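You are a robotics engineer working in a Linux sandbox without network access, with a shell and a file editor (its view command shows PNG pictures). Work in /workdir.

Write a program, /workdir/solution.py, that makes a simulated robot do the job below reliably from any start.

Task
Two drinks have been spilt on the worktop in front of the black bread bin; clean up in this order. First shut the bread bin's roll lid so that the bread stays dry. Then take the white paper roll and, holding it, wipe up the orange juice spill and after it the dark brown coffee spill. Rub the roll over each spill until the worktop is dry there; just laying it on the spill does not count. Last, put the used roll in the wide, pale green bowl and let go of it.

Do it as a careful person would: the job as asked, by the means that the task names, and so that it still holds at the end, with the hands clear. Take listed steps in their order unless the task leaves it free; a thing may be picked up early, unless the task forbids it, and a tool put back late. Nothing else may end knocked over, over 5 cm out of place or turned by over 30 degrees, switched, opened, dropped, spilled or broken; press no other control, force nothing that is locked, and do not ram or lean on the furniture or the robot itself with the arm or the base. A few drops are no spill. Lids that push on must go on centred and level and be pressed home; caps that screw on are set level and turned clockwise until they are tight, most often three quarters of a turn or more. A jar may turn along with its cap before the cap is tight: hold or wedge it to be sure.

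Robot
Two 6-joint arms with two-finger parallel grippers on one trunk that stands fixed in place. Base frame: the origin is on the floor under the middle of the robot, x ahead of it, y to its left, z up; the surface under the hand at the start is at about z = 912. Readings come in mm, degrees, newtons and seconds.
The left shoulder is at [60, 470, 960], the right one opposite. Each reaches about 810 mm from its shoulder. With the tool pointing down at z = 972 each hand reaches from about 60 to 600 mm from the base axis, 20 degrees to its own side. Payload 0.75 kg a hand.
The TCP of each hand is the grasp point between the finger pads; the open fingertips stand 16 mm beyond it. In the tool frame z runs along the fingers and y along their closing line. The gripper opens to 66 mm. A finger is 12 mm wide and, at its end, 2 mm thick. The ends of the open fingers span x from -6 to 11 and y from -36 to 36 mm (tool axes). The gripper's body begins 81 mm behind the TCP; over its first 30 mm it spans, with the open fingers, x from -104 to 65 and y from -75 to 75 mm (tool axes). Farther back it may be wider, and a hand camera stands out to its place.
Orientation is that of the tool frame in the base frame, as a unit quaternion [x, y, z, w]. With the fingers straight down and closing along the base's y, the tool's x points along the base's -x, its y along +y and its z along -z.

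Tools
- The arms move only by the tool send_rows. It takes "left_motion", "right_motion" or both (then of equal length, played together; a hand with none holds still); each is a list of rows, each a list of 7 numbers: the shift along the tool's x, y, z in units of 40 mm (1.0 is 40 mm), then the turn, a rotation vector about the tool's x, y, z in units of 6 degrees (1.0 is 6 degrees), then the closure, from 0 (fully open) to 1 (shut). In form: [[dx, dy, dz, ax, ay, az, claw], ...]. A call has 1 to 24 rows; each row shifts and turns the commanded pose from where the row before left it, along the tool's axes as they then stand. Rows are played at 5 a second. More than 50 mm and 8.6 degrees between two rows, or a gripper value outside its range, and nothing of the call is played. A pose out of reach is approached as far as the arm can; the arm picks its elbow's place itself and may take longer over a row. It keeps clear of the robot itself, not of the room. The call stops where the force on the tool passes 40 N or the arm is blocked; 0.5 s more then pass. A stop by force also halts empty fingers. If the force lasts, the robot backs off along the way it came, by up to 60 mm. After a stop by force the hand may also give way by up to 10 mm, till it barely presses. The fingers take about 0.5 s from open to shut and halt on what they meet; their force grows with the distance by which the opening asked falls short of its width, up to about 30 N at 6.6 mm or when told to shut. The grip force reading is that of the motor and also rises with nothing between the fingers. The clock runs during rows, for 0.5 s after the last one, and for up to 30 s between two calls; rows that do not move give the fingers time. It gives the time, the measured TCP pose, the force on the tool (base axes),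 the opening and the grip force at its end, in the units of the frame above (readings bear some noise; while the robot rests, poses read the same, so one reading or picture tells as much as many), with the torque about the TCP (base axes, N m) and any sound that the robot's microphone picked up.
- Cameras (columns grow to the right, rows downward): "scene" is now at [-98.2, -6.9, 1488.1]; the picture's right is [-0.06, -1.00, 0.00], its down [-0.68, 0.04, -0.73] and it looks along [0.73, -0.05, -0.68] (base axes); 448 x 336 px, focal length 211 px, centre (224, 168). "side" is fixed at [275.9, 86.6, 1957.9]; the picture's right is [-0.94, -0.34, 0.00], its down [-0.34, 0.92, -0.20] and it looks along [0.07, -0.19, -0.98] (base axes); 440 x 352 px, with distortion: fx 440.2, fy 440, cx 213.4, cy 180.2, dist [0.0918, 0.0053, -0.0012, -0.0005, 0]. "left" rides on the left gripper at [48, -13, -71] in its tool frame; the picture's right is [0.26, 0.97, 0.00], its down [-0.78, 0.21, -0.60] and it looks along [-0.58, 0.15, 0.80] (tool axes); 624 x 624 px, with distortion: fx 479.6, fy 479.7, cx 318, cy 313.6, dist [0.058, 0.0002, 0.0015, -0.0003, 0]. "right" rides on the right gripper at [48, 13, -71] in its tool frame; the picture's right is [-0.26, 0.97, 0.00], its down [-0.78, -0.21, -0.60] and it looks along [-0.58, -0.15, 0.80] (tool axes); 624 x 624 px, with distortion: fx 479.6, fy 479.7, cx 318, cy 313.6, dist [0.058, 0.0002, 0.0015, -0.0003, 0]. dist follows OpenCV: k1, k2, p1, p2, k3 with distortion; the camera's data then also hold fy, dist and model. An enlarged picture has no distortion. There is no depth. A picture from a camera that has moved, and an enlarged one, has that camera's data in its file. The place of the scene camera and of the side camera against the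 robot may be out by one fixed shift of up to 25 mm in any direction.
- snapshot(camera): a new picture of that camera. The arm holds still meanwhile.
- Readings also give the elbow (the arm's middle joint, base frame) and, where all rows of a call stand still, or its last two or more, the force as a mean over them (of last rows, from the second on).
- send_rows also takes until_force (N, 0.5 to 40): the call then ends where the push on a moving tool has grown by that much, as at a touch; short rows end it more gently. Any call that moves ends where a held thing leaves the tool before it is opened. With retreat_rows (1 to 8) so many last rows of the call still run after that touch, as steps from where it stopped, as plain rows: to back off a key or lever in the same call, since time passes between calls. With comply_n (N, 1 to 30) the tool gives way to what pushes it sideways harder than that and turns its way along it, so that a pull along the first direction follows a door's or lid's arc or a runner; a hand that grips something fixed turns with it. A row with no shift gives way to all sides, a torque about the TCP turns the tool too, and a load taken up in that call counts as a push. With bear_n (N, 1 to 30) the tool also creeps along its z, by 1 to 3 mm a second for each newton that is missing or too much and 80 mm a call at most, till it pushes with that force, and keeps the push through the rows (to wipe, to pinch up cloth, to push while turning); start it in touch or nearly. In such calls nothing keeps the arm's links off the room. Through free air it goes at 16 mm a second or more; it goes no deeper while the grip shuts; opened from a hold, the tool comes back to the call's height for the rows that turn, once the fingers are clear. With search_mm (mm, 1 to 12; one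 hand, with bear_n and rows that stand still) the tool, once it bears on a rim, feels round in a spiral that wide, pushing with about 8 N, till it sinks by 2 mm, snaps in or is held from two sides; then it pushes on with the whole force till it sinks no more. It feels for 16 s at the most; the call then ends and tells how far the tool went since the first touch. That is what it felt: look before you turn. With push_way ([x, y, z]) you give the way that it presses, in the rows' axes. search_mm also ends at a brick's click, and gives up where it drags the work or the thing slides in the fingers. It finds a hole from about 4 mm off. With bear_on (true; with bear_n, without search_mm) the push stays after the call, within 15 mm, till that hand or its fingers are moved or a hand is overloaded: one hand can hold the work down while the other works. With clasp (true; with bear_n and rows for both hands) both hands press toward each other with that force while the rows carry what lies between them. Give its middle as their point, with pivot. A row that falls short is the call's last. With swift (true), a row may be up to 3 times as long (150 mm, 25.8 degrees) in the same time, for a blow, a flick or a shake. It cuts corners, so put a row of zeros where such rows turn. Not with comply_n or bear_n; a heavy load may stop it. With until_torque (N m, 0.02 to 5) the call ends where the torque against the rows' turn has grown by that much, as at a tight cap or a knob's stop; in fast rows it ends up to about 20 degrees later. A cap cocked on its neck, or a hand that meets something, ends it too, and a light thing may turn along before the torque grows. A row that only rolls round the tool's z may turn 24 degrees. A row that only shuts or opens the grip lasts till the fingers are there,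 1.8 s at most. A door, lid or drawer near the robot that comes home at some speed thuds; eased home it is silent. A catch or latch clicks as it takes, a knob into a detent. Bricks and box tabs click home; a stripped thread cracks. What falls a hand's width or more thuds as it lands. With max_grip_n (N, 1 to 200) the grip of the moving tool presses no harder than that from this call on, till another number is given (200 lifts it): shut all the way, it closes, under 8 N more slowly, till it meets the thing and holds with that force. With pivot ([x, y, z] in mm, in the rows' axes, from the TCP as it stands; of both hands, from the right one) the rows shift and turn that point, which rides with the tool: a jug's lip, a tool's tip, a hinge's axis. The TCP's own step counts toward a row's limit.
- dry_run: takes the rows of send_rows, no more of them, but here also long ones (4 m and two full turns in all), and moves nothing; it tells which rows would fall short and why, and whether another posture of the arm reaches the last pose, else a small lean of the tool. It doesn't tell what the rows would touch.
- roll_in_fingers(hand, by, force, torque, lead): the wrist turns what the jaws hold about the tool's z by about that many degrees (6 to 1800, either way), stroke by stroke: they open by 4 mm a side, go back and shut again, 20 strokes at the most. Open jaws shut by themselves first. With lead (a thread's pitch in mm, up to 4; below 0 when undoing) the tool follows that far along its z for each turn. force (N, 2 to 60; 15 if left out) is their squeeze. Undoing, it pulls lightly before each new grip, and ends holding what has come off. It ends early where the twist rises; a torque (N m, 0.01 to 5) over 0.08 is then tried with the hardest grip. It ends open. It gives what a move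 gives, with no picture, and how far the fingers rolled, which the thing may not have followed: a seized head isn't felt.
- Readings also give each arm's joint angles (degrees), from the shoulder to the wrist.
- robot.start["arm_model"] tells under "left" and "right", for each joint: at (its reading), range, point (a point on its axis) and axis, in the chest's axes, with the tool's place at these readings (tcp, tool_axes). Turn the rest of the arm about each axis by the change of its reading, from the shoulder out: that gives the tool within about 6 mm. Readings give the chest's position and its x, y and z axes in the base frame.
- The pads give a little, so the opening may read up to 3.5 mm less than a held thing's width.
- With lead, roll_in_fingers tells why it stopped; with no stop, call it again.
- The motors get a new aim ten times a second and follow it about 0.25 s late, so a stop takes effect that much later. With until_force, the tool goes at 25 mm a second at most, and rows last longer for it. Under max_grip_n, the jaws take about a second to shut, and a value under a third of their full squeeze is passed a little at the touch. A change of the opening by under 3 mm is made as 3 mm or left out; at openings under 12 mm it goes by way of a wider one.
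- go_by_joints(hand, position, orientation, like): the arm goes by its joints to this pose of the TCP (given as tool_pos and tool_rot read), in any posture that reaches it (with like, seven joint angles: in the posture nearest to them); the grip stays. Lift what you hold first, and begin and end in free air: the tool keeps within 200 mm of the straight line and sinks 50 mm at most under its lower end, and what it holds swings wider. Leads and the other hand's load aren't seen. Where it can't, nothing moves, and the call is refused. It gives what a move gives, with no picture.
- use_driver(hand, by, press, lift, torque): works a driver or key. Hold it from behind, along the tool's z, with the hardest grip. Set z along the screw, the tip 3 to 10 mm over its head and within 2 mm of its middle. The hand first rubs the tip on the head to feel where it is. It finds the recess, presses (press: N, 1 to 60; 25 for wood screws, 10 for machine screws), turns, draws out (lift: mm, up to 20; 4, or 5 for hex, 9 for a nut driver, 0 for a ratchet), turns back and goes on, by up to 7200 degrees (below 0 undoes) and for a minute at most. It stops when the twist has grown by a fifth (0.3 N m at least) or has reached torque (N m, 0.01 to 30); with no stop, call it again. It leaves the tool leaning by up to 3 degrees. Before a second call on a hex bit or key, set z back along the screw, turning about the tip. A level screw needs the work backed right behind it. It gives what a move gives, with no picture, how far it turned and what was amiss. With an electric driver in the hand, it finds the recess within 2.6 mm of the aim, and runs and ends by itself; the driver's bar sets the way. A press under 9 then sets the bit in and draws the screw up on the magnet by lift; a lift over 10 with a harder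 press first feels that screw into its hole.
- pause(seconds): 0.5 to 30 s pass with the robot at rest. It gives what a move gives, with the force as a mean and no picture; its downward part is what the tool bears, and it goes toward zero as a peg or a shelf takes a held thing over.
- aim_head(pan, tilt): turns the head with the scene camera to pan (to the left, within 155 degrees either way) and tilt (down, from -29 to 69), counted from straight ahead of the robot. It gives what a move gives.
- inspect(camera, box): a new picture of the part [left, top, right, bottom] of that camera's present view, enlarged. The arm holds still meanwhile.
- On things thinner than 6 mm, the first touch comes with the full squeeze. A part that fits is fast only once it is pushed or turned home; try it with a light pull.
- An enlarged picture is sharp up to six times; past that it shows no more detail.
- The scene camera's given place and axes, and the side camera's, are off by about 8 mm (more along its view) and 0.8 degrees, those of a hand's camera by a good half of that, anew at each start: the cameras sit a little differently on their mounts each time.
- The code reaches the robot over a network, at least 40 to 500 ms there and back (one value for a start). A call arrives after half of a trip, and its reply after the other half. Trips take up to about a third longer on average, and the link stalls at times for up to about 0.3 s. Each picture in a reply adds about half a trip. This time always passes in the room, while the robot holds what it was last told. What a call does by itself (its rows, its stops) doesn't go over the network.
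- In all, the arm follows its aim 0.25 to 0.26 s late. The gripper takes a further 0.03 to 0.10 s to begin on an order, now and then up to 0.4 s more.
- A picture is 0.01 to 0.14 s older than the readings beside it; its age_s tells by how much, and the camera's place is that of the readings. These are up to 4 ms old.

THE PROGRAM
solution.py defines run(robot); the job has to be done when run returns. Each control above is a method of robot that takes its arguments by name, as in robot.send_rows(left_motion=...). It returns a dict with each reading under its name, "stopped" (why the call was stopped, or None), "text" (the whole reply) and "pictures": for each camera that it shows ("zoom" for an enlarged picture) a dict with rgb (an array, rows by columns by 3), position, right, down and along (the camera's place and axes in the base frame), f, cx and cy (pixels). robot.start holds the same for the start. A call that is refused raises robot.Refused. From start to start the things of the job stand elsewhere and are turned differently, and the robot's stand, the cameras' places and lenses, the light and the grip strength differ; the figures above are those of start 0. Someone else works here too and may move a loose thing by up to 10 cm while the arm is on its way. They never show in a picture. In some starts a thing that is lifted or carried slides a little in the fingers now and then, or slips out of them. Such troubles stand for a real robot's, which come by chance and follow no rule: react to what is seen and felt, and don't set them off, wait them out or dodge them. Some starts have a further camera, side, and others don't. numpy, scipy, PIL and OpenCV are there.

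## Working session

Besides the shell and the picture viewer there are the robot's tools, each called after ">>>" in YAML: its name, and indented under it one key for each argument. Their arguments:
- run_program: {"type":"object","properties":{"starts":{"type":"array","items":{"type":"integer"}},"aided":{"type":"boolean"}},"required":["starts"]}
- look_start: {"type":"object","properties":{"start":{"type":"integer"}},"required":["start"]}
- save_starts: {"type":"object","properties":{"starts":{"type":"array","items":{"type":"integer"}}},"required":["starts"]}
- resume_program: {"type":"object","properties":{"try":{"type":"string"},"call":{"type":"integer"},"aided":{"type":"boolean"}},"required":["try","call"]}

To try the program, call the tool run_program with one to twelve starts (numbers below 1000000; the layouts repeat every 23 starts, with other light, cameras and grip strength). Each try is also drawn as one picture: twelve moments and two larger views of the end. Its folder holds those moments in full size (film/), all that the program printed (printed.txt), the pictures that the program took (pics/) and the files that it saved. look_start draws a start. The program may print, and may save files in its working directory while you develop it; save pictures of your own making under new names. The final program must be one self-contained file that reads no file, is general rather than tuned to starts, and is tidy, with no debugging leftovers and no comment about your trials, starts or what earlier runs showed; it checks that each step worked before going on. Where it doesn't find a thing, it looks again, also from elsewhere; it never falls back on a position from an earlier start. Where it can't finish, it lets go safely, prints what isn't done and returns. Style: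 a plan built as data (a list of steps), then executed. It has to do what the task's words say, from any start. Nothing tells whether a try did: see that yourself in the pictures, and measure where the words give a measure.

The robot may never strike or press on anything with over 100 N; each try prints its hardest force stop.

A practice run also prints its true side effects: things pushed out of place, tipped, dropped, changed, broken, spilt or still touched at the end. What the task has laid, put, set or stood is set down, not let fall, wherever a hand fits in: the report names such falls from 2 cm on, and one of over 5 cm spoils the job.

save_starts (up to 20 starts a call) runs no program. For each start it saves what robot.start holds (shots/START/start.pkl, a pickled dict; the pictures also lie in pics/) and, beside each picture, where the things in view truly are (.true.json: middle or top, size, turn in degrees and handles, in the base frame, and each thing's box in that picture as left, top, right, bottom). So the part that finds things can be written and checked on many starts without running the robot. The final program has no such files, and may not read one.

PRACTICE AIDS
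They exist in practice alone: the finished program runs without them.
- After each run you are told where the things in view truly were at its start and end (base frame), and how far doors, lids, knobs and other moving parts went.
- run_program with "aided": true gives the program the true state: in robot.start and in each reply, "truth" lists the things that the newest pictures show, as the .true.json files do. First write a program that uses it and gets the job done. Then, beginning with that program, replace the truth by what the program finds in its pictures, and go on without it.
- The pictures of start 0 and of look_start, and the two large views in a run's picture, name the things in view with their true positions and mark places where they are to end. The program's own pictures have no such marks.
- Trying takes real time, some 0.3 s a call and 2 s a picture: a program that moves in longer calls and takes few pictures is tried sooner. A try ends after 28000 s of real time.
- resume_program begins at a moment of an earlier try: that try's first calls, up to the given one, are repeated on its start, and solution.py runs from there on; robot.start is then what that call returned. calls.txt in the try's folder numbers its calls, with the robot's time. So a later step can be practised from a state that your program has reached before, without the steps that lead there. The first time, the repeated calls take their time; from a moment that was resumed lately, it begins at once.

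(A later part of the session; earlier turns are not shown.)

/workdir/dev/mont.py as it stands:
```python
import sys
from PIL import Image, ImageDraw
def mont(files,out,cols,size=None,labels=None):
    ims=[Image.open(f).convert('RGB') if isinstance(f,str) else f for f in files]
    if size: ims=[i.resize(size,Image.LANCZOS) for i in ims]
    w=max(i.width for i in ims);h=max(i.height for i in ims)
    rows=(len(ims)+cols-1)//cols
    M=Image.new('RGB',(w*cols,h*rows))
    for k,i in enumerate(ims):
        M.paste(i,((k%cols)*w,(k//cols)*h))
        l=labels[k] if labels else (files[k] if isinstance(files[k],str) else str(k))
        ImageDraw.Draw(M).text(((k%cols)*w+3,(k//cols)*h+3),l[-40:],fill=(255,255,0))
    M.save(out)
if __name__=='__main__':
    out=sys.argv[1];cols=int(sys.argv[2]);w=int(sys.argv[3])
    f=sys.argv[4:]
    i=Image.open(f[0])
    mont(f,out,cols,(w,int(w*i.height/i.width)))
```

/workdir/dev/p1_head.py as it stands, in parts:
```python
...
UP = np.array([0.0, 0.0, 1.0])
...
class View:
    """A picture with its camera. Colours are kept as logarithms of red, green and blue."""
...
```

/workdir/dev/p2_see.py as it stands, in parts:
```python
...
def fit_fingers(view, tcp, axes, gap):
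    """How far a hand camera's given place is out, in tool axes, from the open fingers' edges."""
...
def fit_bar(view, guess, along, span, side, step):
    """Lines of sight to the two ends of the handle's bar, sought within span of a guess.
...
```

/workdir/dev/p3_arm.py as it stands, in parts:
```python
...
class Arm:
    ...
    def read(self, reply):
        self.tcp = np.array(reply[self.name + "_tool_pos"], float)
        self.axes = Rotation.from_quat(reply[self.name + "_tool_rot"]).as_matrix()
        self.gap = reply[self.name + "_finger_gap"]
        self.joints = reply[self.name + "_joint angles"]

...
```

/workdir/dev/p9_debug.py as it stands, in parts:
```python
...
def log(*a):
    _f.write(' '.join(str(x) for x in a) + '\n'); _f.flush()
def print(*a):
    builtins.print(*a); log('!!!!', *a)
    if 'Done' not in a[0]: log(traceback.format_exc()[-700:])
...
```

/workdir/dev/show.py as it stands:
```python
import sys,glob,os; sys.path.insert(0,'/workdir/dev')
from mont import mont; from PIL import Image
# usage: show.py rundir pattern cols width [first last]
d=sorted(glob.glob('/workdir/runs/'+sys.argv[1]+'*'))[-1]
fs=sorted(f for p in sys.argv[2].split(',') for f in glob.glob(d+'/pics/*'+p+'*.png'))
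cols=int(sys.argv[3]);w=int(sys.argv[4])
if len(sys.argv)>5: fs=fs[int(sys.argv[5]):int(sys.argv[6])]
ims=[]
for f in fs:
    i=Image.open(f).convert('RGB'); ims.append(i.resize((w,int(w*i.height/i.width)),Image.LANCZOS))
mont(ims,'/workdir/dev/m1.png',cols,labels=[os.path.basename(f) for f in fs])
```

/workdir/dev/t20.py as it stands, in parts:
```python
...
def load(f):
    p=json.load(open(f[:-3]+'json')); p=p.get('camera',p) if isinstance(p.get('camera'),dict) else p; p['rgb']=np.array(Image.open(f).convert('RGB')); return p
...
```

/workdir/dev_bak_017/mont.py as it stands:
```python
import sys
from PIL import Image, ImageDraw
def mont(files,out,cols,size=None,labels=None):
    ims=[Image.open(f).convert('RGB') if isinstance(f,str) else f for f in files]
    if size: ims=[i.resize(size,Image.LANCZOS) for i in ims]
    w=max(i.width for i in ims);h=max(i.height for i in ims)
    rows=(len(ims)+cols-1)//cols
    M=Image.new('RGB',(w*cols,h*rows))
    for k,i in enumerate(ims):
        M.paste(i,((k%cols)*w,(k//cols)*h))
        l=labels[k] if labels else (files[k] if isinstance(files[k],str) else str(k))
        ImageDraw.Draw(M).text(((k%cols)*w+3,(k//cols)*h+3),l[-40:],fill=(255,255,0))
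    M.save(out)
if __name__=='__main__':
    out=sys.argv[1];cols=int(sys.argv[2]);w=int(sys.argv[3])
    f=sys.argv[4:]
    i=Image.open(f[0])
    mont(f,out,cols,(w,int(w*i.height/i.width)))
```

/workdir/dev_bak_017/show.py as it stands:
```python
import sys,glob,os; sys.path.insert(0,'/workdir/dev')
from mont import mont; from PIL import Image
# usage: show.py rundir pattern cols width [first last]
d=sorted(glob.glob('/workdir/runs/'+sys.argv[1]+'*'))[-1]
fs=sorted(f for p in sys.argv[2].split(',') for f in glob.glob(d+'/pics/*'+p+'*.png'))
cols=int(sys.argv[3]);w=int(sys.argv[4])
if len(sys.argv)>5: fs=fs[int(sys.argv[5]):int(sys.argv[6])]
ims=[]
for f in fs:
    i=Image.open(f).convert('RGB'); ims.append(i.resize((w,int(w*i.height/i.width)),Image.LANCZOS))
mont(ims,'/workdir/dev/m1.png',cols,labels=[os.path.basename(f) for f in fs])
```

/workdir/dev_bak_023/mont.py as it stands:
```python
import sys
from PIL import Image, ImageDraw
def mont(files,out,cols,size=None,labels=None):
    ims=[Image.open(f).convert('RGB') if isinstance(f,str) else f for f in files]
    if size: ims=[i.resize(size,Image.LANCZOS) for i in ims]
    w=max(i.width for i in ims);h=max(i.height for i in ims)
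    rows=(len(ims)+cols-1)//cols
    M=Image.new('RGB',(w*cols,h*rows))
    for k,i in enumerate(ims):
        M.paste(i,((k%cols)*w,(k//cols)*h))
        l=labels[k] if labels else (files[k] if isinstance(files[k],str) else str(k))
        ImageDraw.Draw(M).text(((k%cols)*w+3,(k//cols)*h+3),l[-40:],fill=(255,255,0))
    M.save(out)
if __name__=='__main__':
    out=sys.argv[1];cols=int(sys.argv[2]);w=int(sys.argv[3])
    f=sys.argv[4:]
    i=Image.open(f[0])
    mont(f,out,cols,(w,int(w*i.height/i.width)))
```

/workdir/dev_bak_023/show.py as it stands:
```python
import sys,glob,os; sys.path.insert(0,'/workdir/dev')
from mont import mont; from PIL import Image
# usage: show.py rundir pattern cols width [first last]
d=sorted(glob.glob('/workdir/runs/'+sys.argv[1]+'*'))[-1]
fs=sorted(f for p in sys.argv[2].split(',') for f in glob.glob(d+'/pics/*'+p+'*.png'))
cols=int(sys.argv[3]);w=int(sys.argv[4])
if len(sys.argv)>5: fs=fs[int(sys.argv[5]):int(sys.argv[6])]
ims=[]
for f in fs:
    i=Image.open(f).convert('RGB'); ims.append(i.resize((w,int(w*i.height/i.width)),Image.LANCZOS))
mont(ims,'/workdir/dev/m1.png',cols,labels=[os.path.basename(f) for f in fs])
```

View /workdir/dev/m1.png

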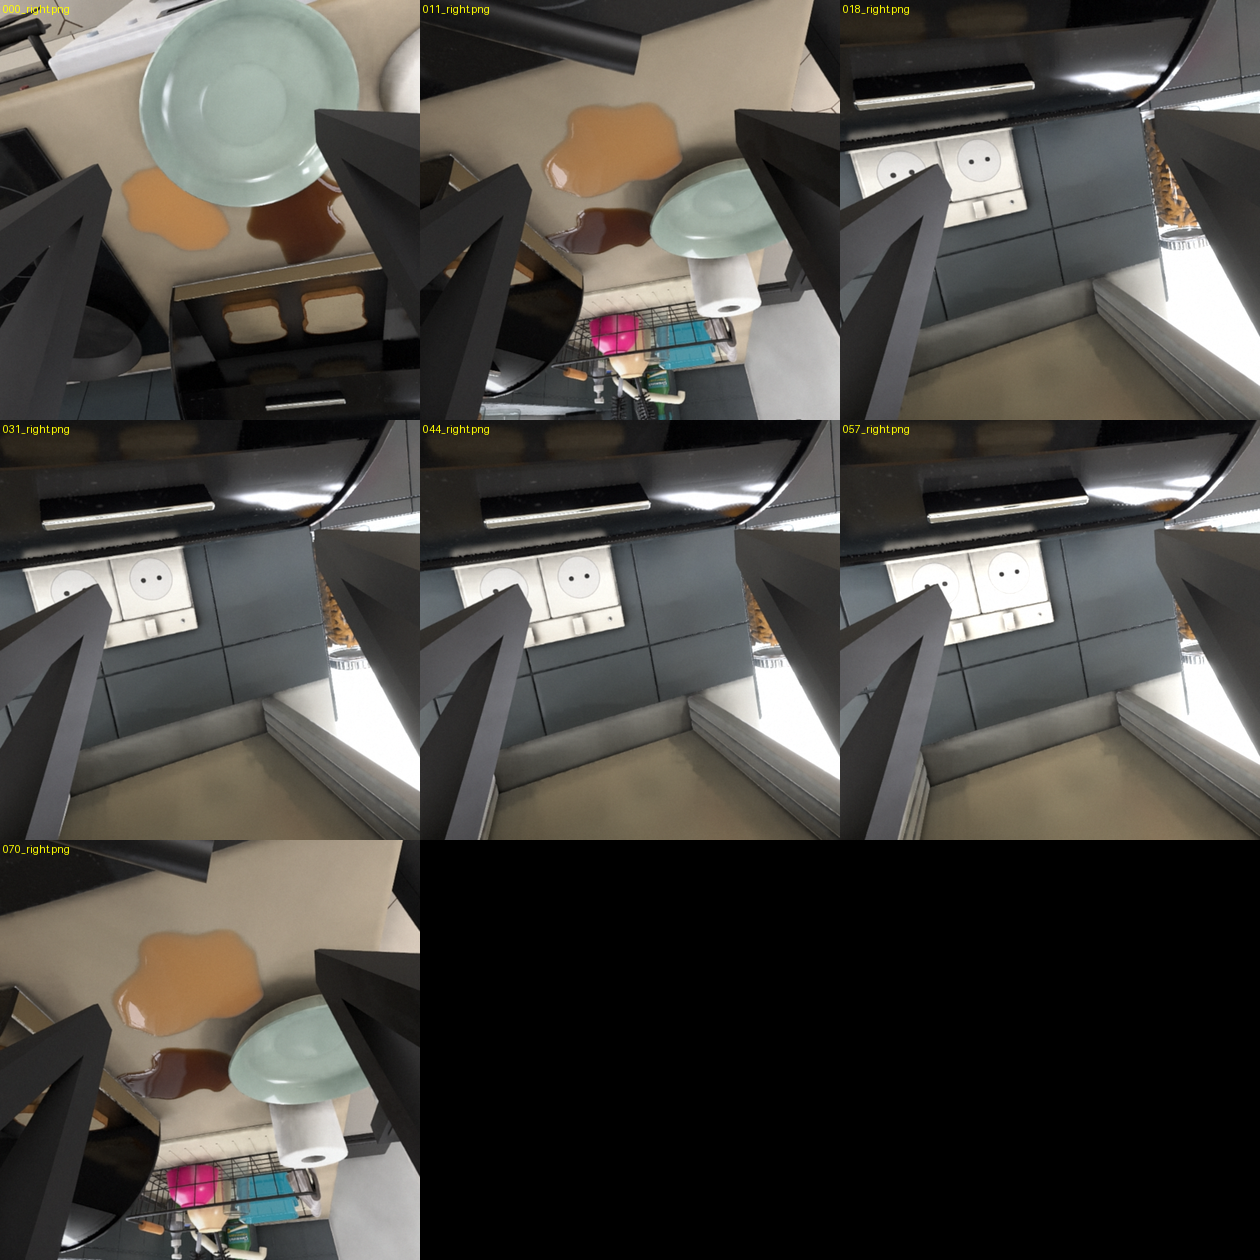

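```bash
cd /workdir; ls dev/*.py | tr '\n' ' '; cat dev/t25.py | head -50; cat runs/030_start116/pics/018_right.json; sed -n 12,30p runs/030_start116/log.txt | cut -c1-200; head -30 runs/030_start116/calls.txt | cut -c1-200; cat dev/build.sh
```

```text
dev/e1.py dev/e10.py dev/e2.py dev/e3.py dev/e30.py dev/e31.py dev/e32.py dev/e33.py dev/e4.py dev/e5.py dev/e6.py dev/e7.py dev/e8.py dev/e9.py dev/ed.py dev/ends.py dev/geo.py dev/kin.py dev/lg.py dev/lib0.py dev/mont.py dev/p1_head.py dev/p2_see.py dev/p3_arm.py dev/p4_job.py dev/p9_debug.py dev/show.py dev/sm.py dev/summ.py dev/t1.py dev/t10.py dev/t11.py dev/t12.py dev/t13.py dev/t14.py dev/t15.py dev/t2.py dev/t20.py dev/t21.py dev/t22.py dev/t23.py dev/t24.py dev/t25.py dev/t3.py dev/t4.py dev/t5.py dev/t6.py dev/t7.py dev/t8.py dev/t9.py dev/x1.py dev/x2.py dev/x3.py dev/x4.py import sys,glob,json,os,re,time
from t20 import load,mont,Image
exec(''.join(open('/workdir/dev/'+f).read() for f in('p1_head.py','p2_see.py','p3_arm.py','p4_job.py')))
np.set_printoptions(precision=0,suppress=True)
class Fake:
    def __init__(s,d): s.f=sorted(f for f in glob.glob(d+'/pics/*.png') if os.path.basename(f)[:3]!='000' and os.path.exists(f[:-3]+'json')); s.d=d
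    def nxt(s,k):
        while not s.f[0].endswith(k+'.png'): s.f.pop(0)
        return {'pictures':{k:load(s.f.pop(0))}}
    def aim_head(s,**k): pass
    def snapshot(s,camera): return s.nxt(camera)
    def inspect(s,**k): return s.nxt('zoom')
def one(d):
    r=Fake(d); s=Scene(r); s.survey(0,0); out=d.split('start')[1]; im=np.zeros(CELLS.shape[:2]+(3,),np.uint8)
    im[length(CELLS-s.bowl)<103]=(90,140,90)
    for cam,name in(('right','juice'),('left','coffee')):
        try:
            v=View(r.snapshot(cam)['pictures'][cam]); 
            if cam=='left':
                s.bowl=np.array([float(x) for x in re.findall(r'look_under_rim None off.*bowl \[([^\]]*)\]',open(d+'/log.txt').read())[1].split()])
            t=time.time(); a=s.map_under_rim(v,name); out+=f' | {name} {a[1]:.0f} {a[2]} {area(s.wet[name]):.0f} {time.time()-t:.1f}s'
        except (Trouble,IndexError) as e: out+=f' | {e}'
        im[s.wet[name]]=(255,160,0) if cam=='right' else (160,60,20)
    return out,im[40:240,60:300][::-1,::-1]
if __name__=='__main__':
    from multiprocessing import Pool
    ds=sorted(glob.glob('/workdir/runs/02[348]_*'))
    res=Pool(6).map(one,ds)
    print('\n'.join(r[0] for r in res))
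    mont([Image.fromarray(r[1]) for r in res],'/workdir/dev/m1.png',6,labels=[d.split('start')[1] for d in ds])
{"position": [528.7, -188.6, 1131.6], "right": [-0.2414, 0.9441, 0.2247], "down": [-0.0467, -0.2426, 0.969], "along": [0.9693, 0.2235, 0.1026], "f": 479.6, "cx": 318.0, "cy": 313.6, "fy": 479.7, "dist": [0.058, 0.0002, 0.0015, -0.0003, 0], "model": "radial", "age_s": 0.016}> map_juice 0
> look_under_rim right juice
   10 r 13  t 11.6 tcp [454.5, -476.3, 1110.9] aim [ 455.9 -474.7 1117. ] F [-15.6, 3.0, -9.5] gap 65.9  
   11 snapshot right
< fit_fingers [-3.5  2.6 -2.5] 
< align_with_map [ 512.  -298.5  912. ] 0.0 [10.  1. 17.]
< look_under_rim None off [0. 0.] z None bowl [ 376.9 -163.1] front [ 645.6 -168.8] -0.5 {'juice': 16008, 'coffee': 12424}
   12 r 13  t 15.7 tcp [305.0, -469.7, 1184.4] aim [ 300. -470. 1190.] F [8.0, -2.1, 4.7] gap 65.9  
   13 r 0  t 16.6 tcp [304.6, -469.7, 1184.3] aim [ 300. -470. 1190.] F [8.5, -1.3, 5.0] gap 65.9  
< map_juice None off [0. 0.] z None bowl [ 376.9 -163.1] front [ 645.6 -168.8] -0.5 {'juice': 16008, 'coffee': 12424}
> shut_lid 0
   14 inspect scene
< handle_angle 57.2
   15 r 15  t 20.9 tcp [611.4, -170.0, 1137.1] aim [ 612.1 -167.3 1148. ] F [-15.6, -11.1, -5.3] gap 65.9  
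   16 snapshot right
< fit_fingers [-2.5  0.5 -3.7] 
   17 r 12  t 25.0 tcp [717.9, -205.5, 1098.1] aim [ 723.3 -209.1 1099. ] F [-14.1, -4.5, -4.1] gap 0.0 ['stops so far: 1, the hardest at 40 N', 'stopped in row 12 (right hand): the force on the tool 
!!!! shut the bread bin: stopped: stopped in row 12 (right hand): the force on the tool passed its limit at 40 N (the readings are from after the stop); the commanded pose is now the measured one
ution.py", line 1147, in run
1 2.7 s send_rows
2 3.6 s go_by_joints
3 4.9 s aim_head
4 5.2 s snapshot
5 6.6 s aim_head
6 6.8 s snapshot
7 7.1 s inspect
8 7.7 s snapshot
9 8.0 s inspect
10 11.6 s send_rows
11 11.8 s snapshot
12 15.7 s send_rows
13 16.6 s go_by_joints
14 16.9 s inspect
15 20.9 s send_rows
16 21.1 s snapshot
17 25.0 s send_rows
18 27.3 s send_rows
19 29.8 s send_rows
20 33.7 s send_rows
21 34.7 s go_by_joints
22 36.0 s send_rows
23 36.9 s go_by_joints
24 37.2 s inspect
25 41.2 s send_rows
26 41.4 s snapshot
27 45.0 s send_rows
28 46.9 s send_rows
29 49.2 s send_rows
30 53.1 s send_rows
cd /workdir; cat dev/p1_head.py dev/p2_see.py dev/p3_arm.py dev/p4_job.py > solution.py
[ "$1" = final ] || cat dev/p9_debug.py >> solution.py
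python3 -m py_compile solution.py && wc -l solution.py
```

```bash
cd /workdir; cat > dev/t26.py <<'EOF'
import sys,glob,json,os,re
sys.path.insert(0,'/workdir/dev')
from t20 import load
exec(''.join(open('/workdir/dev/'+f).read() for f in('p1_head.py','p2_see.py','p3_arm.py','p4_job.py')))
np.set_printoptions(precision=0,suppress=True,linewidth=200)
def nums(s): return np.array([float(x) for x in re.findall(r'-?\d+\.?\d*',s)])
def one(d):
    try: L=open(d+'/log.txt').read()
    except: return None
    if '> shut_lid 0' not in L: return None
    part=L.split('> shut_lid 0')[1].split('< shut_lid')[0].split('> recover')[0]
    ff=re.findall(r'fit_fingers (\[.*?\])',L)
    rows=re.findall(r' r (\d+) +t \S+ tcp (\[.*?\]) aim (\[.*?\]) F (\[.*?\]) gap \S+ (.*)',part)
    if len(rows)<2 or 'snapshot right' not in part: return None
    front=nums(re.findall(r'front (\[.*?\])',L)[0])
    ang=float(re.findall(r'handle_angle (\S+)',part)[0])
    pics=sorted(glob.glob(d+'/pics/*_right.png')); pics=[p for p in pics if os.path.basename(p)[:3]!='000']
    pic=None
    for p in pics:
        j=json.load(open(p[:-3]+'json'))
        if j['along'][0]>0.9: pic=load(p); break
    if pic is None: return None
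    tcp=nums(rows[0][1])
    # tool axes from the camera's
    cam=np.array([pic['right'],pic['down'],pic['along']]).T
    loc=np.array([[-0.26,0.97,0],[-0.78,-0.21,-0.6],[-0.58,-0.15,0.8]]).T
    axes=Rotation.from_matrix(cam@np.linalg.inv(loc)).as_matrix()
    sh,rt=fit_fingers(View(pic),tcp,axes,65.9)
    v=View(pic,axes@sh)
    guess=np.array([front[0]+153-169*np.cos(np.radians(ang)),front[1],942+169*np.sin(np.radians(ang))])
    along=np.array([0,1.,0])
    try: s=fit_bar(v,guess+8*UP,along,30,side=5,step=0.9)
    except Trouble as e: return d[-12:]+' '+str(e)
    r=np.linalg.lstsq(s.T*[-1,1],100*along,rcond=None)[0]; h=v.eye+r@s/2
    th=[x for x in rows if 'thud' in x[4]]
    fin=nums(th[0][1]) if th else np.zeros(3)
    X=50*(front[0]>625); 
    return f"{d[-12:]:13s} ang {ang:.1f} guess {guess-[X,0,0]} est {h-[X,0,0]} hover {nums(rows[1][2])-[X,0,0]} fin {fin-[X,0,0]} {'STOP' if 'stopped' in part else ''} sh {sh}"
if __name__=='__main__':
    from multiprocessing import Pool
    ds=sorted(glob.glob('/workdir/runs/02[348]_*')+glob.glob('/workdir/runs/030_*'))
    print('\n'.join(r for r in Pool(6).map(one,ds) if r))
EOF
cd dev; python3 t26.py
```

```text
/023_start25  ang 57.2 guess [ 671. -166. 1084.] est [ 662. -174. 1107.] hover [ 666. -194. 1119.] fin [ 600. -196.  998.]  sh [-6.  3. -7.]
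/023_start27  ang 57.4 guess [ 681. -216. 1084.] est [ 674. -218. 1094.] hover [ 669. -244. 1118.] fin [ 603. -246.  992.]  sh [-6.  0.  8.]
/023_start28  ang 57.0 guess [ 648. -173. 1084.] est [ 667. -182. 1093.] hover [ 672. -201. 1111.] fin [ 607. -202.  990.]  sh [-6. -1. -9.]
/023_start29  ang 56.8 guess [ 656. -171. 1083.] est [ 677. -182. 1086.] hover [ 675. -205. 1110.] fin [ 608. -207.  990.]  sh [  6.  -2. -11.]
/023_start30  ang 57.0 guess [ 649. -216. 1084.] est [ 678. -232. 1086.] hover [ 676. -254. 1111.] fin [ 608. -256.  988.]  sh [-2.  4. -1.]
/023_start31  ang 57.0 guess [ 669. -180. 1084.] est [ 675. -174. 1082.] hover [ 634. -193. 1116.] fin [-50.   0.   0.]  sh [-2. -9.  5.]
/024_start31  ang 57.4 guess [ 670. -182. 1084.] est [ 673. -173. 1084.] hover [ 670. -199. 1105.] fin [ 604. -202.  988.]  sh [-3. -9.  6.]
/024_start48  ang 57.0 guess [ 668. -139. 1084.] est [ 682. -168. 1097.] hover [ 676. -194. 1118.] fin [ 607. -192. 1011.]  sh [-5. -4. -1.]
/024_start50  ang 57.0 guess [ 660. -221. 1084.] est [ 674. -218. 1096.] hover [ 669. -241. 1119.] fin [ 603. -243.  994.]  sh [-7. -3. -6.]
/024_start53  ang 56.8 guess [ 624. -219. 1083.] est [ 673. -232. 1083.] hover [ 675. -254. 1108.] fin [ 607. -255.  989.]  sh [  6.  -1. -14.]
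028_start101  ang 57.6 guess [ 658. -188. 1085.] est [ 682. -176. 1111.] hover [ 667. -192. 1118.] fin [ 598. -191.  994.]  sh [-15.  -7.  -1.]
028_start103  ang 56.8 guess [ 643. -156. 1083.] est [ 668. -173. 1101.] hover [ 669. -194. 1117.] fin [ 603. -195.  992.]  sh [ -1.   3. -11.]
028_start104  ang 57.0 guess [ 667. -154. 1084.] est [ 672. -163. 1100.] hover [ 668. -189. 1126.] fin [ 601. -190.  994.]  sh [1. 3. 4.]
028_start105  ang 57.0 guess [ 660. -175. 1084.] est [ 673. -173. 1096.] hover [ 668. -199. 1119.] fin [ 600. -200.  996.]  sh [3. 5. 3.]
028_start106  ang 56.8 guess [ 660. -166. 1083.] est [ 672. -165. 1095.] hover [ 666. -192. 1120.] fin [ 600. -192.  995.]  sh [ 1. -0. -5.]
028_start108  ang 57.0 guess [ 637. -180. 1084.] est [ 673. -171. 1097.] hover [ 669. -192. 1119.] fin [ 602. -195.  994.]  sh [-4. -4.  4.]
028_start109  ang 56.8 guess [ 685. -169. 1083.] est [ 718. -181. 1094.] hover [ 721. -202. 1111.] fin [ 654. -204.  989.]  sh [ -7.   1. -14.]
028_start110  ang 56.8 guess [ 654. -168. 1083.] est [ 674. -174. 1094.] hover [ 663. -202. 1123.] fin [ 597. -203.  994.]  sh [-3.  3. -2.]
028_start111  ang 57.0 guess [ 655. -170. 1084.] est [ 672. -185. 1087.] hover [ 672. -208. 1109.] fin [-50.   0.   0.] STOP sh [-4.  4. -8.]
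028_start112  ang 57.0 guess [ 671. -180. 1084.] est [ 674. -187. 1079.] hover [ 672. -211. 1104.] fin [ 612. -211.  989.]  sh [-1. -2.  0.]
028_start113  ang 56.8 guess [ 665. -201. 1083.] est [ 675. -172. 1093.] hover [ 667. -197. 1117.] fin [ 602. -200.  994.]  sh [-4. -2.  2.]
028_start114  ang 56.8 guess [ 653. -182. 1083.] est [ 675. -177. 1087.] hover [ 672. -203. 1102.] fin [ 610. -205.  985.]  sh [-14.   0.   2.]
030_start115  ang 57.4 guess [ 664. -159. 1084.] est [ 675. -170. 1087.] hover [ 672. -195. 1112.] fin [ 607. -197.  997.]  sh [2. 2. 3.]
030_start116  ang 57.2 guess [ 657. -169. 1084.] est [ 678. -186. 1077.] hover [ 673. -209. 1099.] fin [-50.   0.   0.] STOP sh [-3.  0. -3.]
030_start117  ang 56.8 guess [ 646. -185. 1083.] est [ 665. -173. 1104.] hover [ 668. -194. 1122.] fin [ 601. -195.  998.]  sh [-9. -1. -0.]
030_start118  ang 56.6 guess [ 660. -175. 1083.] est [ 667. -173. 1097.] hover [ 670. -196. 1116.] fin [ 605. -197.  994.]  sh [-8.  2. -6.]
030_start119  ang 57.2 guess [ 655. -233. 1084.] est [ 674. -217. 1095.] hover [ 669. -240. 1118.] fin [ 602. -244.  992.]  sh [-5. -7.  4.]
030_start120  ang 57.6 guess [ 648. -175. 1085.] est [ 675. -178. 1087.] hover [ 672. -202. 1112.] fin [ 603. -200.  990.]  sh [ 6. -0. -2.]
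030_start121  ang 57.6 guess [ 670. -174. 1085.] est [ 677. -182. 1087.] hover [ 674. -207. 1111.] fin [ 607. -207.  990.]  sh [-6.  0.  4.]
030_start122  ang 56.6 guess [ 646. -225. 1083.] est [ 678. -231. 1086.] hover [ 674. -253. 1109.] fin [ 606. -254.  987.]  sh [ 3. -0. -8.]
030_start123  ang 57.0 guess [ 675. -158. 1084.] est [ 675. -173. 1082.] hover [ 669. -199. 1107.] fin [ 603. -199.  988.]  sh [-2.  3. -1.]
030_start124  ang 57.4 guess [ 675. -169. 1084.] est [ 674. -170. 1096.] hover [ 668. -196. 1120.] fin [ 602. -195.  994.]  sh [-6.  0.  4.]
030_start131  ang 57.2 guess [ 668. -188. 1084.] est [ 693. -179. 1108.] hover [ 669. -196. 1117.] fin [ 600. -198.  994.]  sh [-13. -11.   1.]
030_start133  ang 57.4 guess [ 662. -171. 1084.] est [ 674. -174. 1092.] hover [ 671. -198. 1116.] fin [ 604. -197.  994.]  sh [ 8.  3. -9.]
```

```bash
cd /workdir; for d in runs/028_* runs/030_*; do echo -n "$(basename $d) "; grep handle_angle $d/log.txt | awk '{printf "%s ", $3}'; echo; done; python3 dev/lg.py 030_start119 27 135 | cut -c1-140 | grep -v "fit_fingers" | head -120
```

```text
028_start101 57.6 9.8 9.8 
028_start103 56.8 9.6 9.6 
028_start104 57.0 9.8 10.0 
028_start105 57.0 10.0 9.8 
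028_start106 56.8 10.2 9.8 
028_start108 57.0 10.2 18.0 27.4 
028_start109 56.8 9.8 10.0 
028_start110 56.8 10.2 13.0 10.0 
028_start111 57.0 57.6 10.0 9.8 
028_start112 57.0 9.4 9.6 
028_start113 56.8 10.0 9.4 
028_start114 56.8 10.0 10.0 
030_start115 57.4 9.8 10.0 
030_start116 57.2 58.2 58.2 58.8 
030_start117 56.8 10.2 11.4 
030_start118 56.6 9.6 9.8 
030_start119 57.2 10.0 
030_start120 57.6 10.2 9.8 
030_start121 57.6 10.2 9.8 
030_start122 56.6 10.0 10.2 
030_start123 57.0 10.0 9.6 
030_start124 57.4 10.0 9.6 
030_start131 57.2 9.8 9.8 
030_start133 57.4 9.8 11.8 9.8 
< fit_roll [376 -19] 0 
> grasp right [376 -19] 24 
 28 r 16 tcp [398 -55 1098] aim [395 -59 1109] F [8 12 8] gap 65.4 
< fit_core [398 -6 1009] 
 30 r 5 tcp [407 -46 1066] aim [408 -46 1068] F [2 4 8] gap 65.4 
 31 r 2 tcp [411 -43 1056] aim [412 -43 1058] F [1 3 8] gap 65.4 
!!!! take the paper roll: the roll's core is not where it was 
<run_path>.Trouble: the roll's core is not where it was 
> recover 
 33 r 4 tcp [411 -43 1054] aim [412 -43 1058] F [0 1 5] gap 65.4 
 34 r 8 tcp [402 -53 1080] aim [399 -57 1110] F [-0 0 -10] gap 65.4 
 35 r 15 tcp [305 -467 1182] aim [300 -470 1190] F [4 0 -2] gap 65.4 
 36 r 0 tcp [304 -469 1183] aim [300 -470 1190] F [7 1 3] gap 65.4 
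 37 l 3 tcp [303 470 1188] aim [300 470 1190] F [10 2 13] gap 66.1 
 38 l 0 tcp [303 470 1186] aim [300 470 1190] F [9 0 12] gap 66.1 
< recover off [21 13] z bowl [322 -225] front [591 -230] 0 {j15824 c12840} 
> take_roll 1 
< fit_roll [439 -58] 0 
> grasp right [439 -58] 24 
 41 r 15 tcp [453 -95 1086] aim [451 -97 1109] F [19 21 10] gap 65.4 
< fit_core [461 -47 1010] 
 43 r 4 tcp [465 -87 1075] aim [467 -87 1081] F [-8 -7 -1] gap 65.4 
 44 r 2 tcp [470 -83 1062] aim [471 -84 1064] F [2 3 7] gap 65.4 
< fit_core [460 -47 1010] 
 46 r 3 tcp [476 -78 1034] aim [477 -78 1038] F [1 3 7] gap 65.4 
< fit_core [458 -46 1010] 
 48 r 8 tcp [484 -71 1008] aim [484 -69 1011] F [3 2 7] gap 65.4 
 49 r 4 tcp [484 -70 1008] aim [484 -69 1011] F [-2 -2 5] gap 31.2 
 50 r 4 tcp [484 -70 1006] aim [484 -69 1011] F [3 3 6] gap 59.3 
 51 r 1 tcp [484 -71 1006] aim [484 -69 1015] F [-11 -11 -3] gap 59.3 
 52 r 1 tcp [482 -72 1006] aim [484 -69 1018] F [-14 -14 -7] gap 59.3 
 53 r 1 tcp [482 -72 1010] aim [484 -69 1022] F [-15 -16 -8] gap 59.3 
 54 r 4 tcp [482 -71 1012] aim [484 -69 1022] F [-15 -15 -1] gap 30.4 
< fit_roll [448 -66] 0 
< grasp off [11 18] z 1012 bowl [323 -225] front [591 -230] 0 {j15824 c12840} 
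< take_roll off [11 18] z 1012 bowl [323 -225] front [591 -230] 0 {j15824 c12840} 
> wipe 0 
> carry right [446 -348] 18 
 56 r 2 tcp [482 -71 1026] aim [484 -69 1037] F [-19 -18 -9] gap 30.4 
 57 r 3 tcp [486 -68 1021] aim [484 -69 1052] F [21 19 4] gap 30.4 
 58 r 3 tcp [486 -68 1040] aim [484 -69 1074] F [-4 -3 -10] gap 30.4 
 59 r 9 tcp [537 -168 1045] aim [535 -170 1074] F [24 13 5] gap 30.0 
 60 r 8 tcp [531 -275 1051] aim [527 -276 1074] F [19 9 4] gap 30.0 
 61 r 8 tcp [470 -359 1057] aim [467 -360 1074] F [15 5 4] gap 30.0 
> set_down right 1012 
 62 r 7 tcp [468 -360 1031] aim [467 -360 1032] F [0 -0 3] gap 30.0 
 63 r 11 B tcp [468 -360 1012] aim [467 -360 1032] F [5 1 15] gap 30.0 
< set_down off [11 18] z 1012 bowl [323 -225] front [591 -230] 0 {j15824 c12840} 
< carry off [11 18] z 1012 bowl [323 -225] front [591 -230] 0 {j15824 c12840} 
 64 r 1 B tcp [468 -360 1013] aim [467 -360 1012] F [1 -0 9] gap 30.4 
< fit_roll [441 -330] 0 
< check_spill [8824] off [13 10] z 1013 bowl [323 -226] front [591 -230] 0 {j15544 c12840} 
> rub juice coffee [3886] 6 
 66 r 7 B tcp [516 -359 1012] aim [520 -360 1013] F [-17 -2 7] gap 30.8 
 67 r 24 B tcp [433 -382 1011] aim [520 -360 1012] F [14 5 9] gap 30.0 
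 68 r 24 B tcp [509 -378 1011] aim [520 -360 1012] F [-17 -5 8] gap 30.4 
 69 r 23 B tcp [453 -367 1009] aim [520 -360 1012] F [15 5 9] gap 29.6 
 70 r 23 B tcp [483 -397 1009] aim [520 -360 1012] F [-15 -4 10] gap 31.9 
 71 r 23 B tcp [476 -342 1007] aim [520 -360 1012] F [17 7 12] gap 30.4 
 72 r 23 B tcp [455 -398 1008] aim [520 -360 1012] F [-16 1 8] gap 31.9 
 73 r 23 B tcp [486 -336 1006] aim [520 -360 1012] F [17 4 11] gap 31.2 
 74 r 23 B tcp [424 -390 1006] aim [520 -360 1012] F [-16 -1 12] gap 31.5 
 75 r 23 B tcp [515 -341 1003] aim [520 -360 1012] F [14 2 15] gap 31.9 
 76 r 23 B tcp [398 -399 1002] aim [520 -360 1012] F [-12 -3 -0] gap 31.2 
 77 r 23 B tcp [511 -342 1004] aim [520 -360 1012] F [17 -0 21] gap 31.5 
 78 r 23 B tcp [410 -393 1002] aim [520 -360 1012] F [14 4 8] gap 31.2 
 79 r 23 B tcp [519 -367 1002] aim [520 -360 1012] F [-16 -7 9] gap 31.5 
< rub off [13 10] z 1013 bowl [323 -226] front [591 -230] 0 {j504 c12840} 
 80 r 13 B tcp [475 -418 1005] aim [480 -416 1002] F [-13 -2 -0] gap 30.0 
< fit_roll [446 -399] 18 
> let_go right 
 82 r 1 tcp [476 -417 1005] aim [480 -416 1008] F [-13 -2 -4] gap 30.0 
 83 r 1 tcp [475 -417 1005] aim [480 -416 1012] F [-14 -1 -5] gap 30.0 
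 84 r 1 tcp [475 -418 1007] aim [480 -416 1015] F [-13 -0 -6] gap 30.0 
 85 r 4 tcp [475 -417 1008] aim [480 -416 1015] F [-10 -2 -4] gap 66.1 
 86 r 8 tcp [461 -421 1047] aim [462 -422 1067] F [0 1 -10] gap 66.1 
 87 r 8 tcp [305 -468 1185] aim [300 -470 1190] F [7 1 2] gap 66.1 
 88 r 0 tcp [304 -469 1184] aim [300 -470 1190] F [9 2 12] gap 66.1 
< let_go off [13 10] z 1013 bowl [323 -226] front [591 -230] 0 {j504 c12840} 
!!!! wipe up the juice: the roll had turned in the fingers 
<run_path>.Trouble: the roll had turned in the fingers 
> recover 
 89 r 1 tcp [304 -469 1184] aim [300 -470 1190] F [9 2 11] gap 66.1 
 90 r 0 tcp [304 -469 1184] aim [300 -470 1190] F [9 1 10] gap 66.1 
 91 l 1 tcp [300 470 1186] aim [300 470 1190] F [1 -0 0] gap 66.1 
 92 l 0 tcp [300 470 1186] aim [300 470 1190] F [-0 0 0] gap 66.1 
< recover off [13 10] z 1013 bowl [323 -226] front [591 -230] 0 {j504 c12840} 
> wipe 1 
< fit_roll [451 -380] 0 
> grasp right [451 -380] 24 
 95 r 7 tcp [427 -407 1109] aim [427 -408 1109] F [0 0 7] gap 66.1 
< fit_core [481 -377 994] 
 97 r 8 tcp [465 -412 1042] aim [466 -413 1042] F [1 2 7] gap 66.1 
!!!! wipe up the juice: the roll's core is not where it was 
<run_path>.Trouble: the roll's core is not where it was 
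> recover 
 99 r 4 tcp [465 -412 1041] aim [466 -413 1042] F [0 1 6] gap 66.1 
 100 r 8 tcp [451 -414 1075] aim [447 -416 1093] F [1 -0 -10] gap 66.1 
 101 r 7 tcp [306 -467 1180] aim [300 -470 1190] F [1 1 -8] gap 66.1 
 102 r 0 tcp [304 -469 1181] aim [300 -470 1190] F [3 2 -5] gap 66.1 
 103 l 1 tcp [300 470 1187] aim [300 470 1190] F [0 1 -0] gap 66.1 
 104 l 0 tcp [300 470 1187] aim [300 470 1190] F [-0 -0 0] gap 66.1 
< recover off [13 10] z 1013 bowl [323 -226] front [591 -230] 0 {j504 c12840} 
> wipe 2 
< fit_roll [451 -380] 0 
> grasp right [451 -380] 24 
 107 r 7 tcp [427 -409 1107] aim [427 -408 1109] F [1 0 7] gap 66.1 
< fit_core [475 -377 1002] 
 109 r 7 tcp [461 -413 1052] aim [461 -412 1052] F [1 1 7] gap 66.1 
!!!! wipe up the juice: the roll's core is not where it was 
<run_path>.Trouble: the roll's core is not where it was 
> recover 
 111 r 4 tcp [461 -413 1051] aim [461 -412 1052] F [0 0 6] gap 66.1 
 112 r 8 tcp [445 -414 1084] aim [442 -414 1103] F [0 -1 -10] gap 66.1 
 113 r 6 tcp [304 -467 1181] aim [300 -470 1190] F [1 2 -9] gap 66.1 
 114 r 0 tcp [303 -469 1182] aim [300 -470 1190] F [3 1 -0] gap 66.1 
 115 l 1 tcp [300 470 1187] aim [300 470 1190] F [-0 -0 0] gap 66.1 
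 116 l 0 tcp [300 470 1187] aim [300 470 1190] F [0 -0 0] gap 66.1 
< recover off [13 10] z 1013 bowl [323 -226] front [591 -230] 0 {j504 c12840} 
> wipe 3 
```

```bash
cd /workdir; python3 dev/show.py 030_start119 right 5 250 30 190
```

```text
(no output)
```

View /workdir/dev/m1.png

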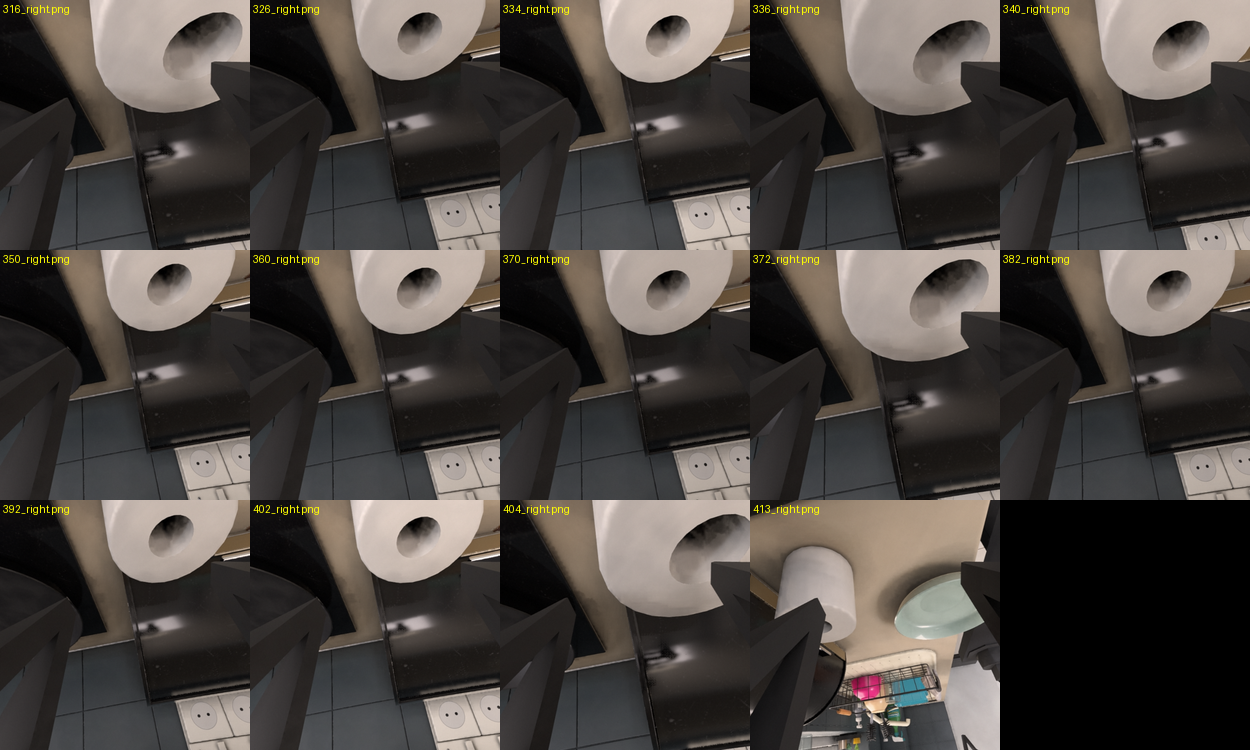

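```bash
cd /workdir; grep -n "fit_fingers\|fit_core\|snapshot right" runs/030_start119/log.txt | awk '{$1="";print}' | tr '\n' ' ' | sed 's/ *\([0-9]*\) snapshot right/\n\1/g' | head -60; cat dev/t20.py | head -20; ls runs/030_start119/pics/*_right.png | xargs -n1 basename | tr '\n' ' '
```

```text
11  fit_fingers [-4.8 -6.5 4.8]
16  fit_fingers [-5.1 -7.6 3.9]
29  fit_fingers [-5.1 -6.9 4.6]  fit_core [ 398.9 -6.6 1009.5]
32  fit_fingers [-4.9 -7. 4.9]  before, core = core, fit_core(arm.view(), core, 30, top)  File "solution.py", line 312, in fit_core
42  fit_fingers [-5.2 -7.3 3.9]  fit_core [ 461.9 -47.1 1010.5]
45  fit_fingers [ 4.2 -12.5 -10. ]  fit_core [ 460.9 -47.1 1010.5]
47  fit_fingers [ 3.2 -11.5 -9.3]  fit_core [ 458.9 -46.6 1010.5]
96  fit_fingers [-4.9 -7.7 4.4]  fit_core [ 481.4 -377.1 994. ]
98  fit_fingers [-5.6 -7.5 4.7]  before, core = core, fit_core(arm.view(), core, 30, top)  File "solution.py", line 312, in fit_core
108  fit_fingers [-5.1 -7.6 4.1]  fit_core [ 475.9 -377.6 1002. ]
110  fit_fingers [-5.2 -7.7 4.4]  before, core = core, fit_core(arm.view(), core, 30, top)  File "solution.py", line 312, in fit_core
120  fit_fingers [ 6.1 2.8 -17.9]  fit_core [ 475.9 -377.6 1002. ]
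122  fit_fingers [-5.1 -7.7 4.4]  before, core = core, fit_core(arm.view(), core, 30, top)  File "solution.py", line 312, in fit_core
132  fit_fingers [-5.5 -8. 4.3]  core = fit_core(arm.view(), core, 36, top)  File "solution.py", line 312, in fit_core
142  fit_fingers [-5.6 -7.7 4.3]  core = fit_core(arm.view(), core, 36, top)  File "solution.py", line 312, in fit_core
152  fit_fingers [-5.9 -7.5 4.2]  fit_core [ 479.9 -377.6 996. ]
154  fit_fingers [-5.6 -7.8 4.6]  fit_core [ 467.9 -376.6 1011. ]
158  fit_fingers [-4.9 -7.4 4.6]  before, core = core, fit_core(arm.view(), core, 30, top)  File "solution.py", line 312, in fit_core
168  fit_fingers [ 7.1 3.2 -18.6]  core = fit_core(arm.view(), core, 36, top)  File "solution.py", line 312, in fit_core
178  fit_fingers [-5.3 -8. 4. ]  fit_core [ 481.4 -376.6 994. ]
180  fit_fingers [ 1.8 -11.5 -6.8]  fit_core [ 467.4 -376.6 1012. ]
184  fit_fingers [-5.4 -7.5 4.6]  fit_core [ 475.4 -373.1 1000. ]
186  fit_fingers [ 3.3 -12.3 -10.5]  fit_core [ 466.9 -375.6 1012. ]
190  fit_fingers [ 3.9 -12.8 -10.9]  fit_core [ 467.9 -376.1 1011.5]  fit_fingers [-2.8 3.1 3.4]
256  fit_fingers [-5.8 -7.8 3.3]  fit_core [ 527.6 -357.6 1008. ]
258  fit_fingers [-5.6 -7.4 4.6]  before, core = core, fit_core(arm.view(), core, 30, top)  File "solution.py", line 312, in fit_core
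268  fit_fingers [-6.4 -8.2 3.7]  fit_core [ 534.1 -353.1 996. ]
270  fit_fingers [-5.4 -7.9 4.8]  before, core = core, fit_core(arm.view(), core, 30, top)  File "solution.py", line 312, in fit_core
280  fit_fingers [-13.2 -14.7 -8.6]  fit_core [ 534.6 -355.6 996. ]
282  fit_fingers [-5.4 -7.9 4.9]  before, core = core, fit_core(arm.view(), core, 30, top)  File "solution.py", line 312, in fit_core
292  fit_fingers [ 0.7 -1.7 -11.7]  core = fit_core(arm.view(), core, 36, top)  File "solution.py", line 312, in fit_core
300  fit_fingers [-13. -14.2 -8.8]  fit_core [ 534.1 -354.1 996. ]
302  fit_fingers [-5.4 -7.9 4.8]  fit_core [ 523.1 -355.1 1011.5]
306  fit_fingers [-5.2 -7.4 4.9]  before, core = core, fit_core(arm.view(), core, 30, top)  File "solution.py", line 312, in fit_core
316  fit_fingers [-6.6 -8.1 2.7]  core = fit_core(arm.view(), core, 36, top)  File "solution.py", line 312, in fit_core
326  fit_fingers [-1.3 -3.4 -6.2]  core = fit_core(arm.view(), core, 36, top)  File "solution.py", line 312, in fit_core
336  fit_fingers [-5.7 -7.9 3.5]  fit_core [ 534.6 -353.1 995.5]
338  fit_fingers [-5.4 -7.4 4.3]  before, core = core, fit_core(arm.view(), core, 30, top)  File "solution.py", line 312, in fit_core
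348  fit_fingers [ 1.3 -1.6 -8.5]  core = fit_core(arm.view(), core, 36, top)  File "solution.py", line 312, in fit_core
358  fit_fingers [-6.2 -8.1 3. ]  core = fit_core(arm.view(), core, 36, top)  File "solution.py", line 312, in fit_core
368  fit_fingers [ 1.1 -1.2 -11.4]  fit_core [ 535.6 -354.1 994. ]
370  fit_fingers [-5.3 -7.8 4.5]  before, core = core, fit_core(arm.view(), core, 30, top)  File "solution.py", line 312, in fit_core
379 import sys,glob,json,os,re
sys.path.insert(0,'/workdir/dev')
exec(open('/workdir/dev/p1_head.py').read()+open('/workdir/dev/p2_see.py').read())
from PIL import Image, ImageDraw
from mont import mont
np.set_printoptions(precision=0,suppress=True)
def load(f):
    p=json.load(open(f[:-3]+'json')); p=p.get('camera',p) if isinstance(p.get('camera'),dict) else p; p['rgb']=np.array(Image.open(f).convert('RGB')); return p
def cases():
    for d in sorted(glob.glob('/workdir/runs/0[12]*')):
        for f in sorted(glob.glob(d+'/pics/*right.png')):
            if not os.path.exists(f[:-3]+'json'): continue
            p=load(f); a=np.array(p['along']); e=np.array(p['position'])
            if e[0]>440 and 1080<e[2]<1200 and a[0]>0.75 and a[2]>-0.3:
                n=int(d.split('start')[-1])%23
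                t=json.load(open(f'/workdir/shots/{n}/pics/000_scene.true.json')); t=t if isinstance(t,list) else t.get('things',t)
                lid=[x for x in t if x['name']=='bread bin roll'][0]['centre']
                yield f,p,np.array([lid[0]-7-169*np.cos(np.radians(57.5)),lid[1],942+169*np.sin(np.radians(57.5))])
if __name__=='__main__':
    ims=[];lab=[];seen=set()
000_right.png 011_right.png 017_right.png 033_right.png 037_right.png 048_right.png 052_right.png 054_right.png 117_right.png 119_right.png 130_right.png 132_right.png 143_right.png 145_right.png 156_right.png 166_right.png 176_right.png 178_right.png 182_right.png 193_right.png 203_right.png 205_right.png 209_right.png 211_right.png 216_right.png 290_right.png 292_right.png 302_right.png 304_right.png 314_right.png 316_right.png 326_right.png 334_right.png 336_right.png 340_right.png 350_right.png 360_right.png 370_right.png 372_right.png 382_right.png 392_right.png 402_right.png 404_right.png 413_right.png 
```

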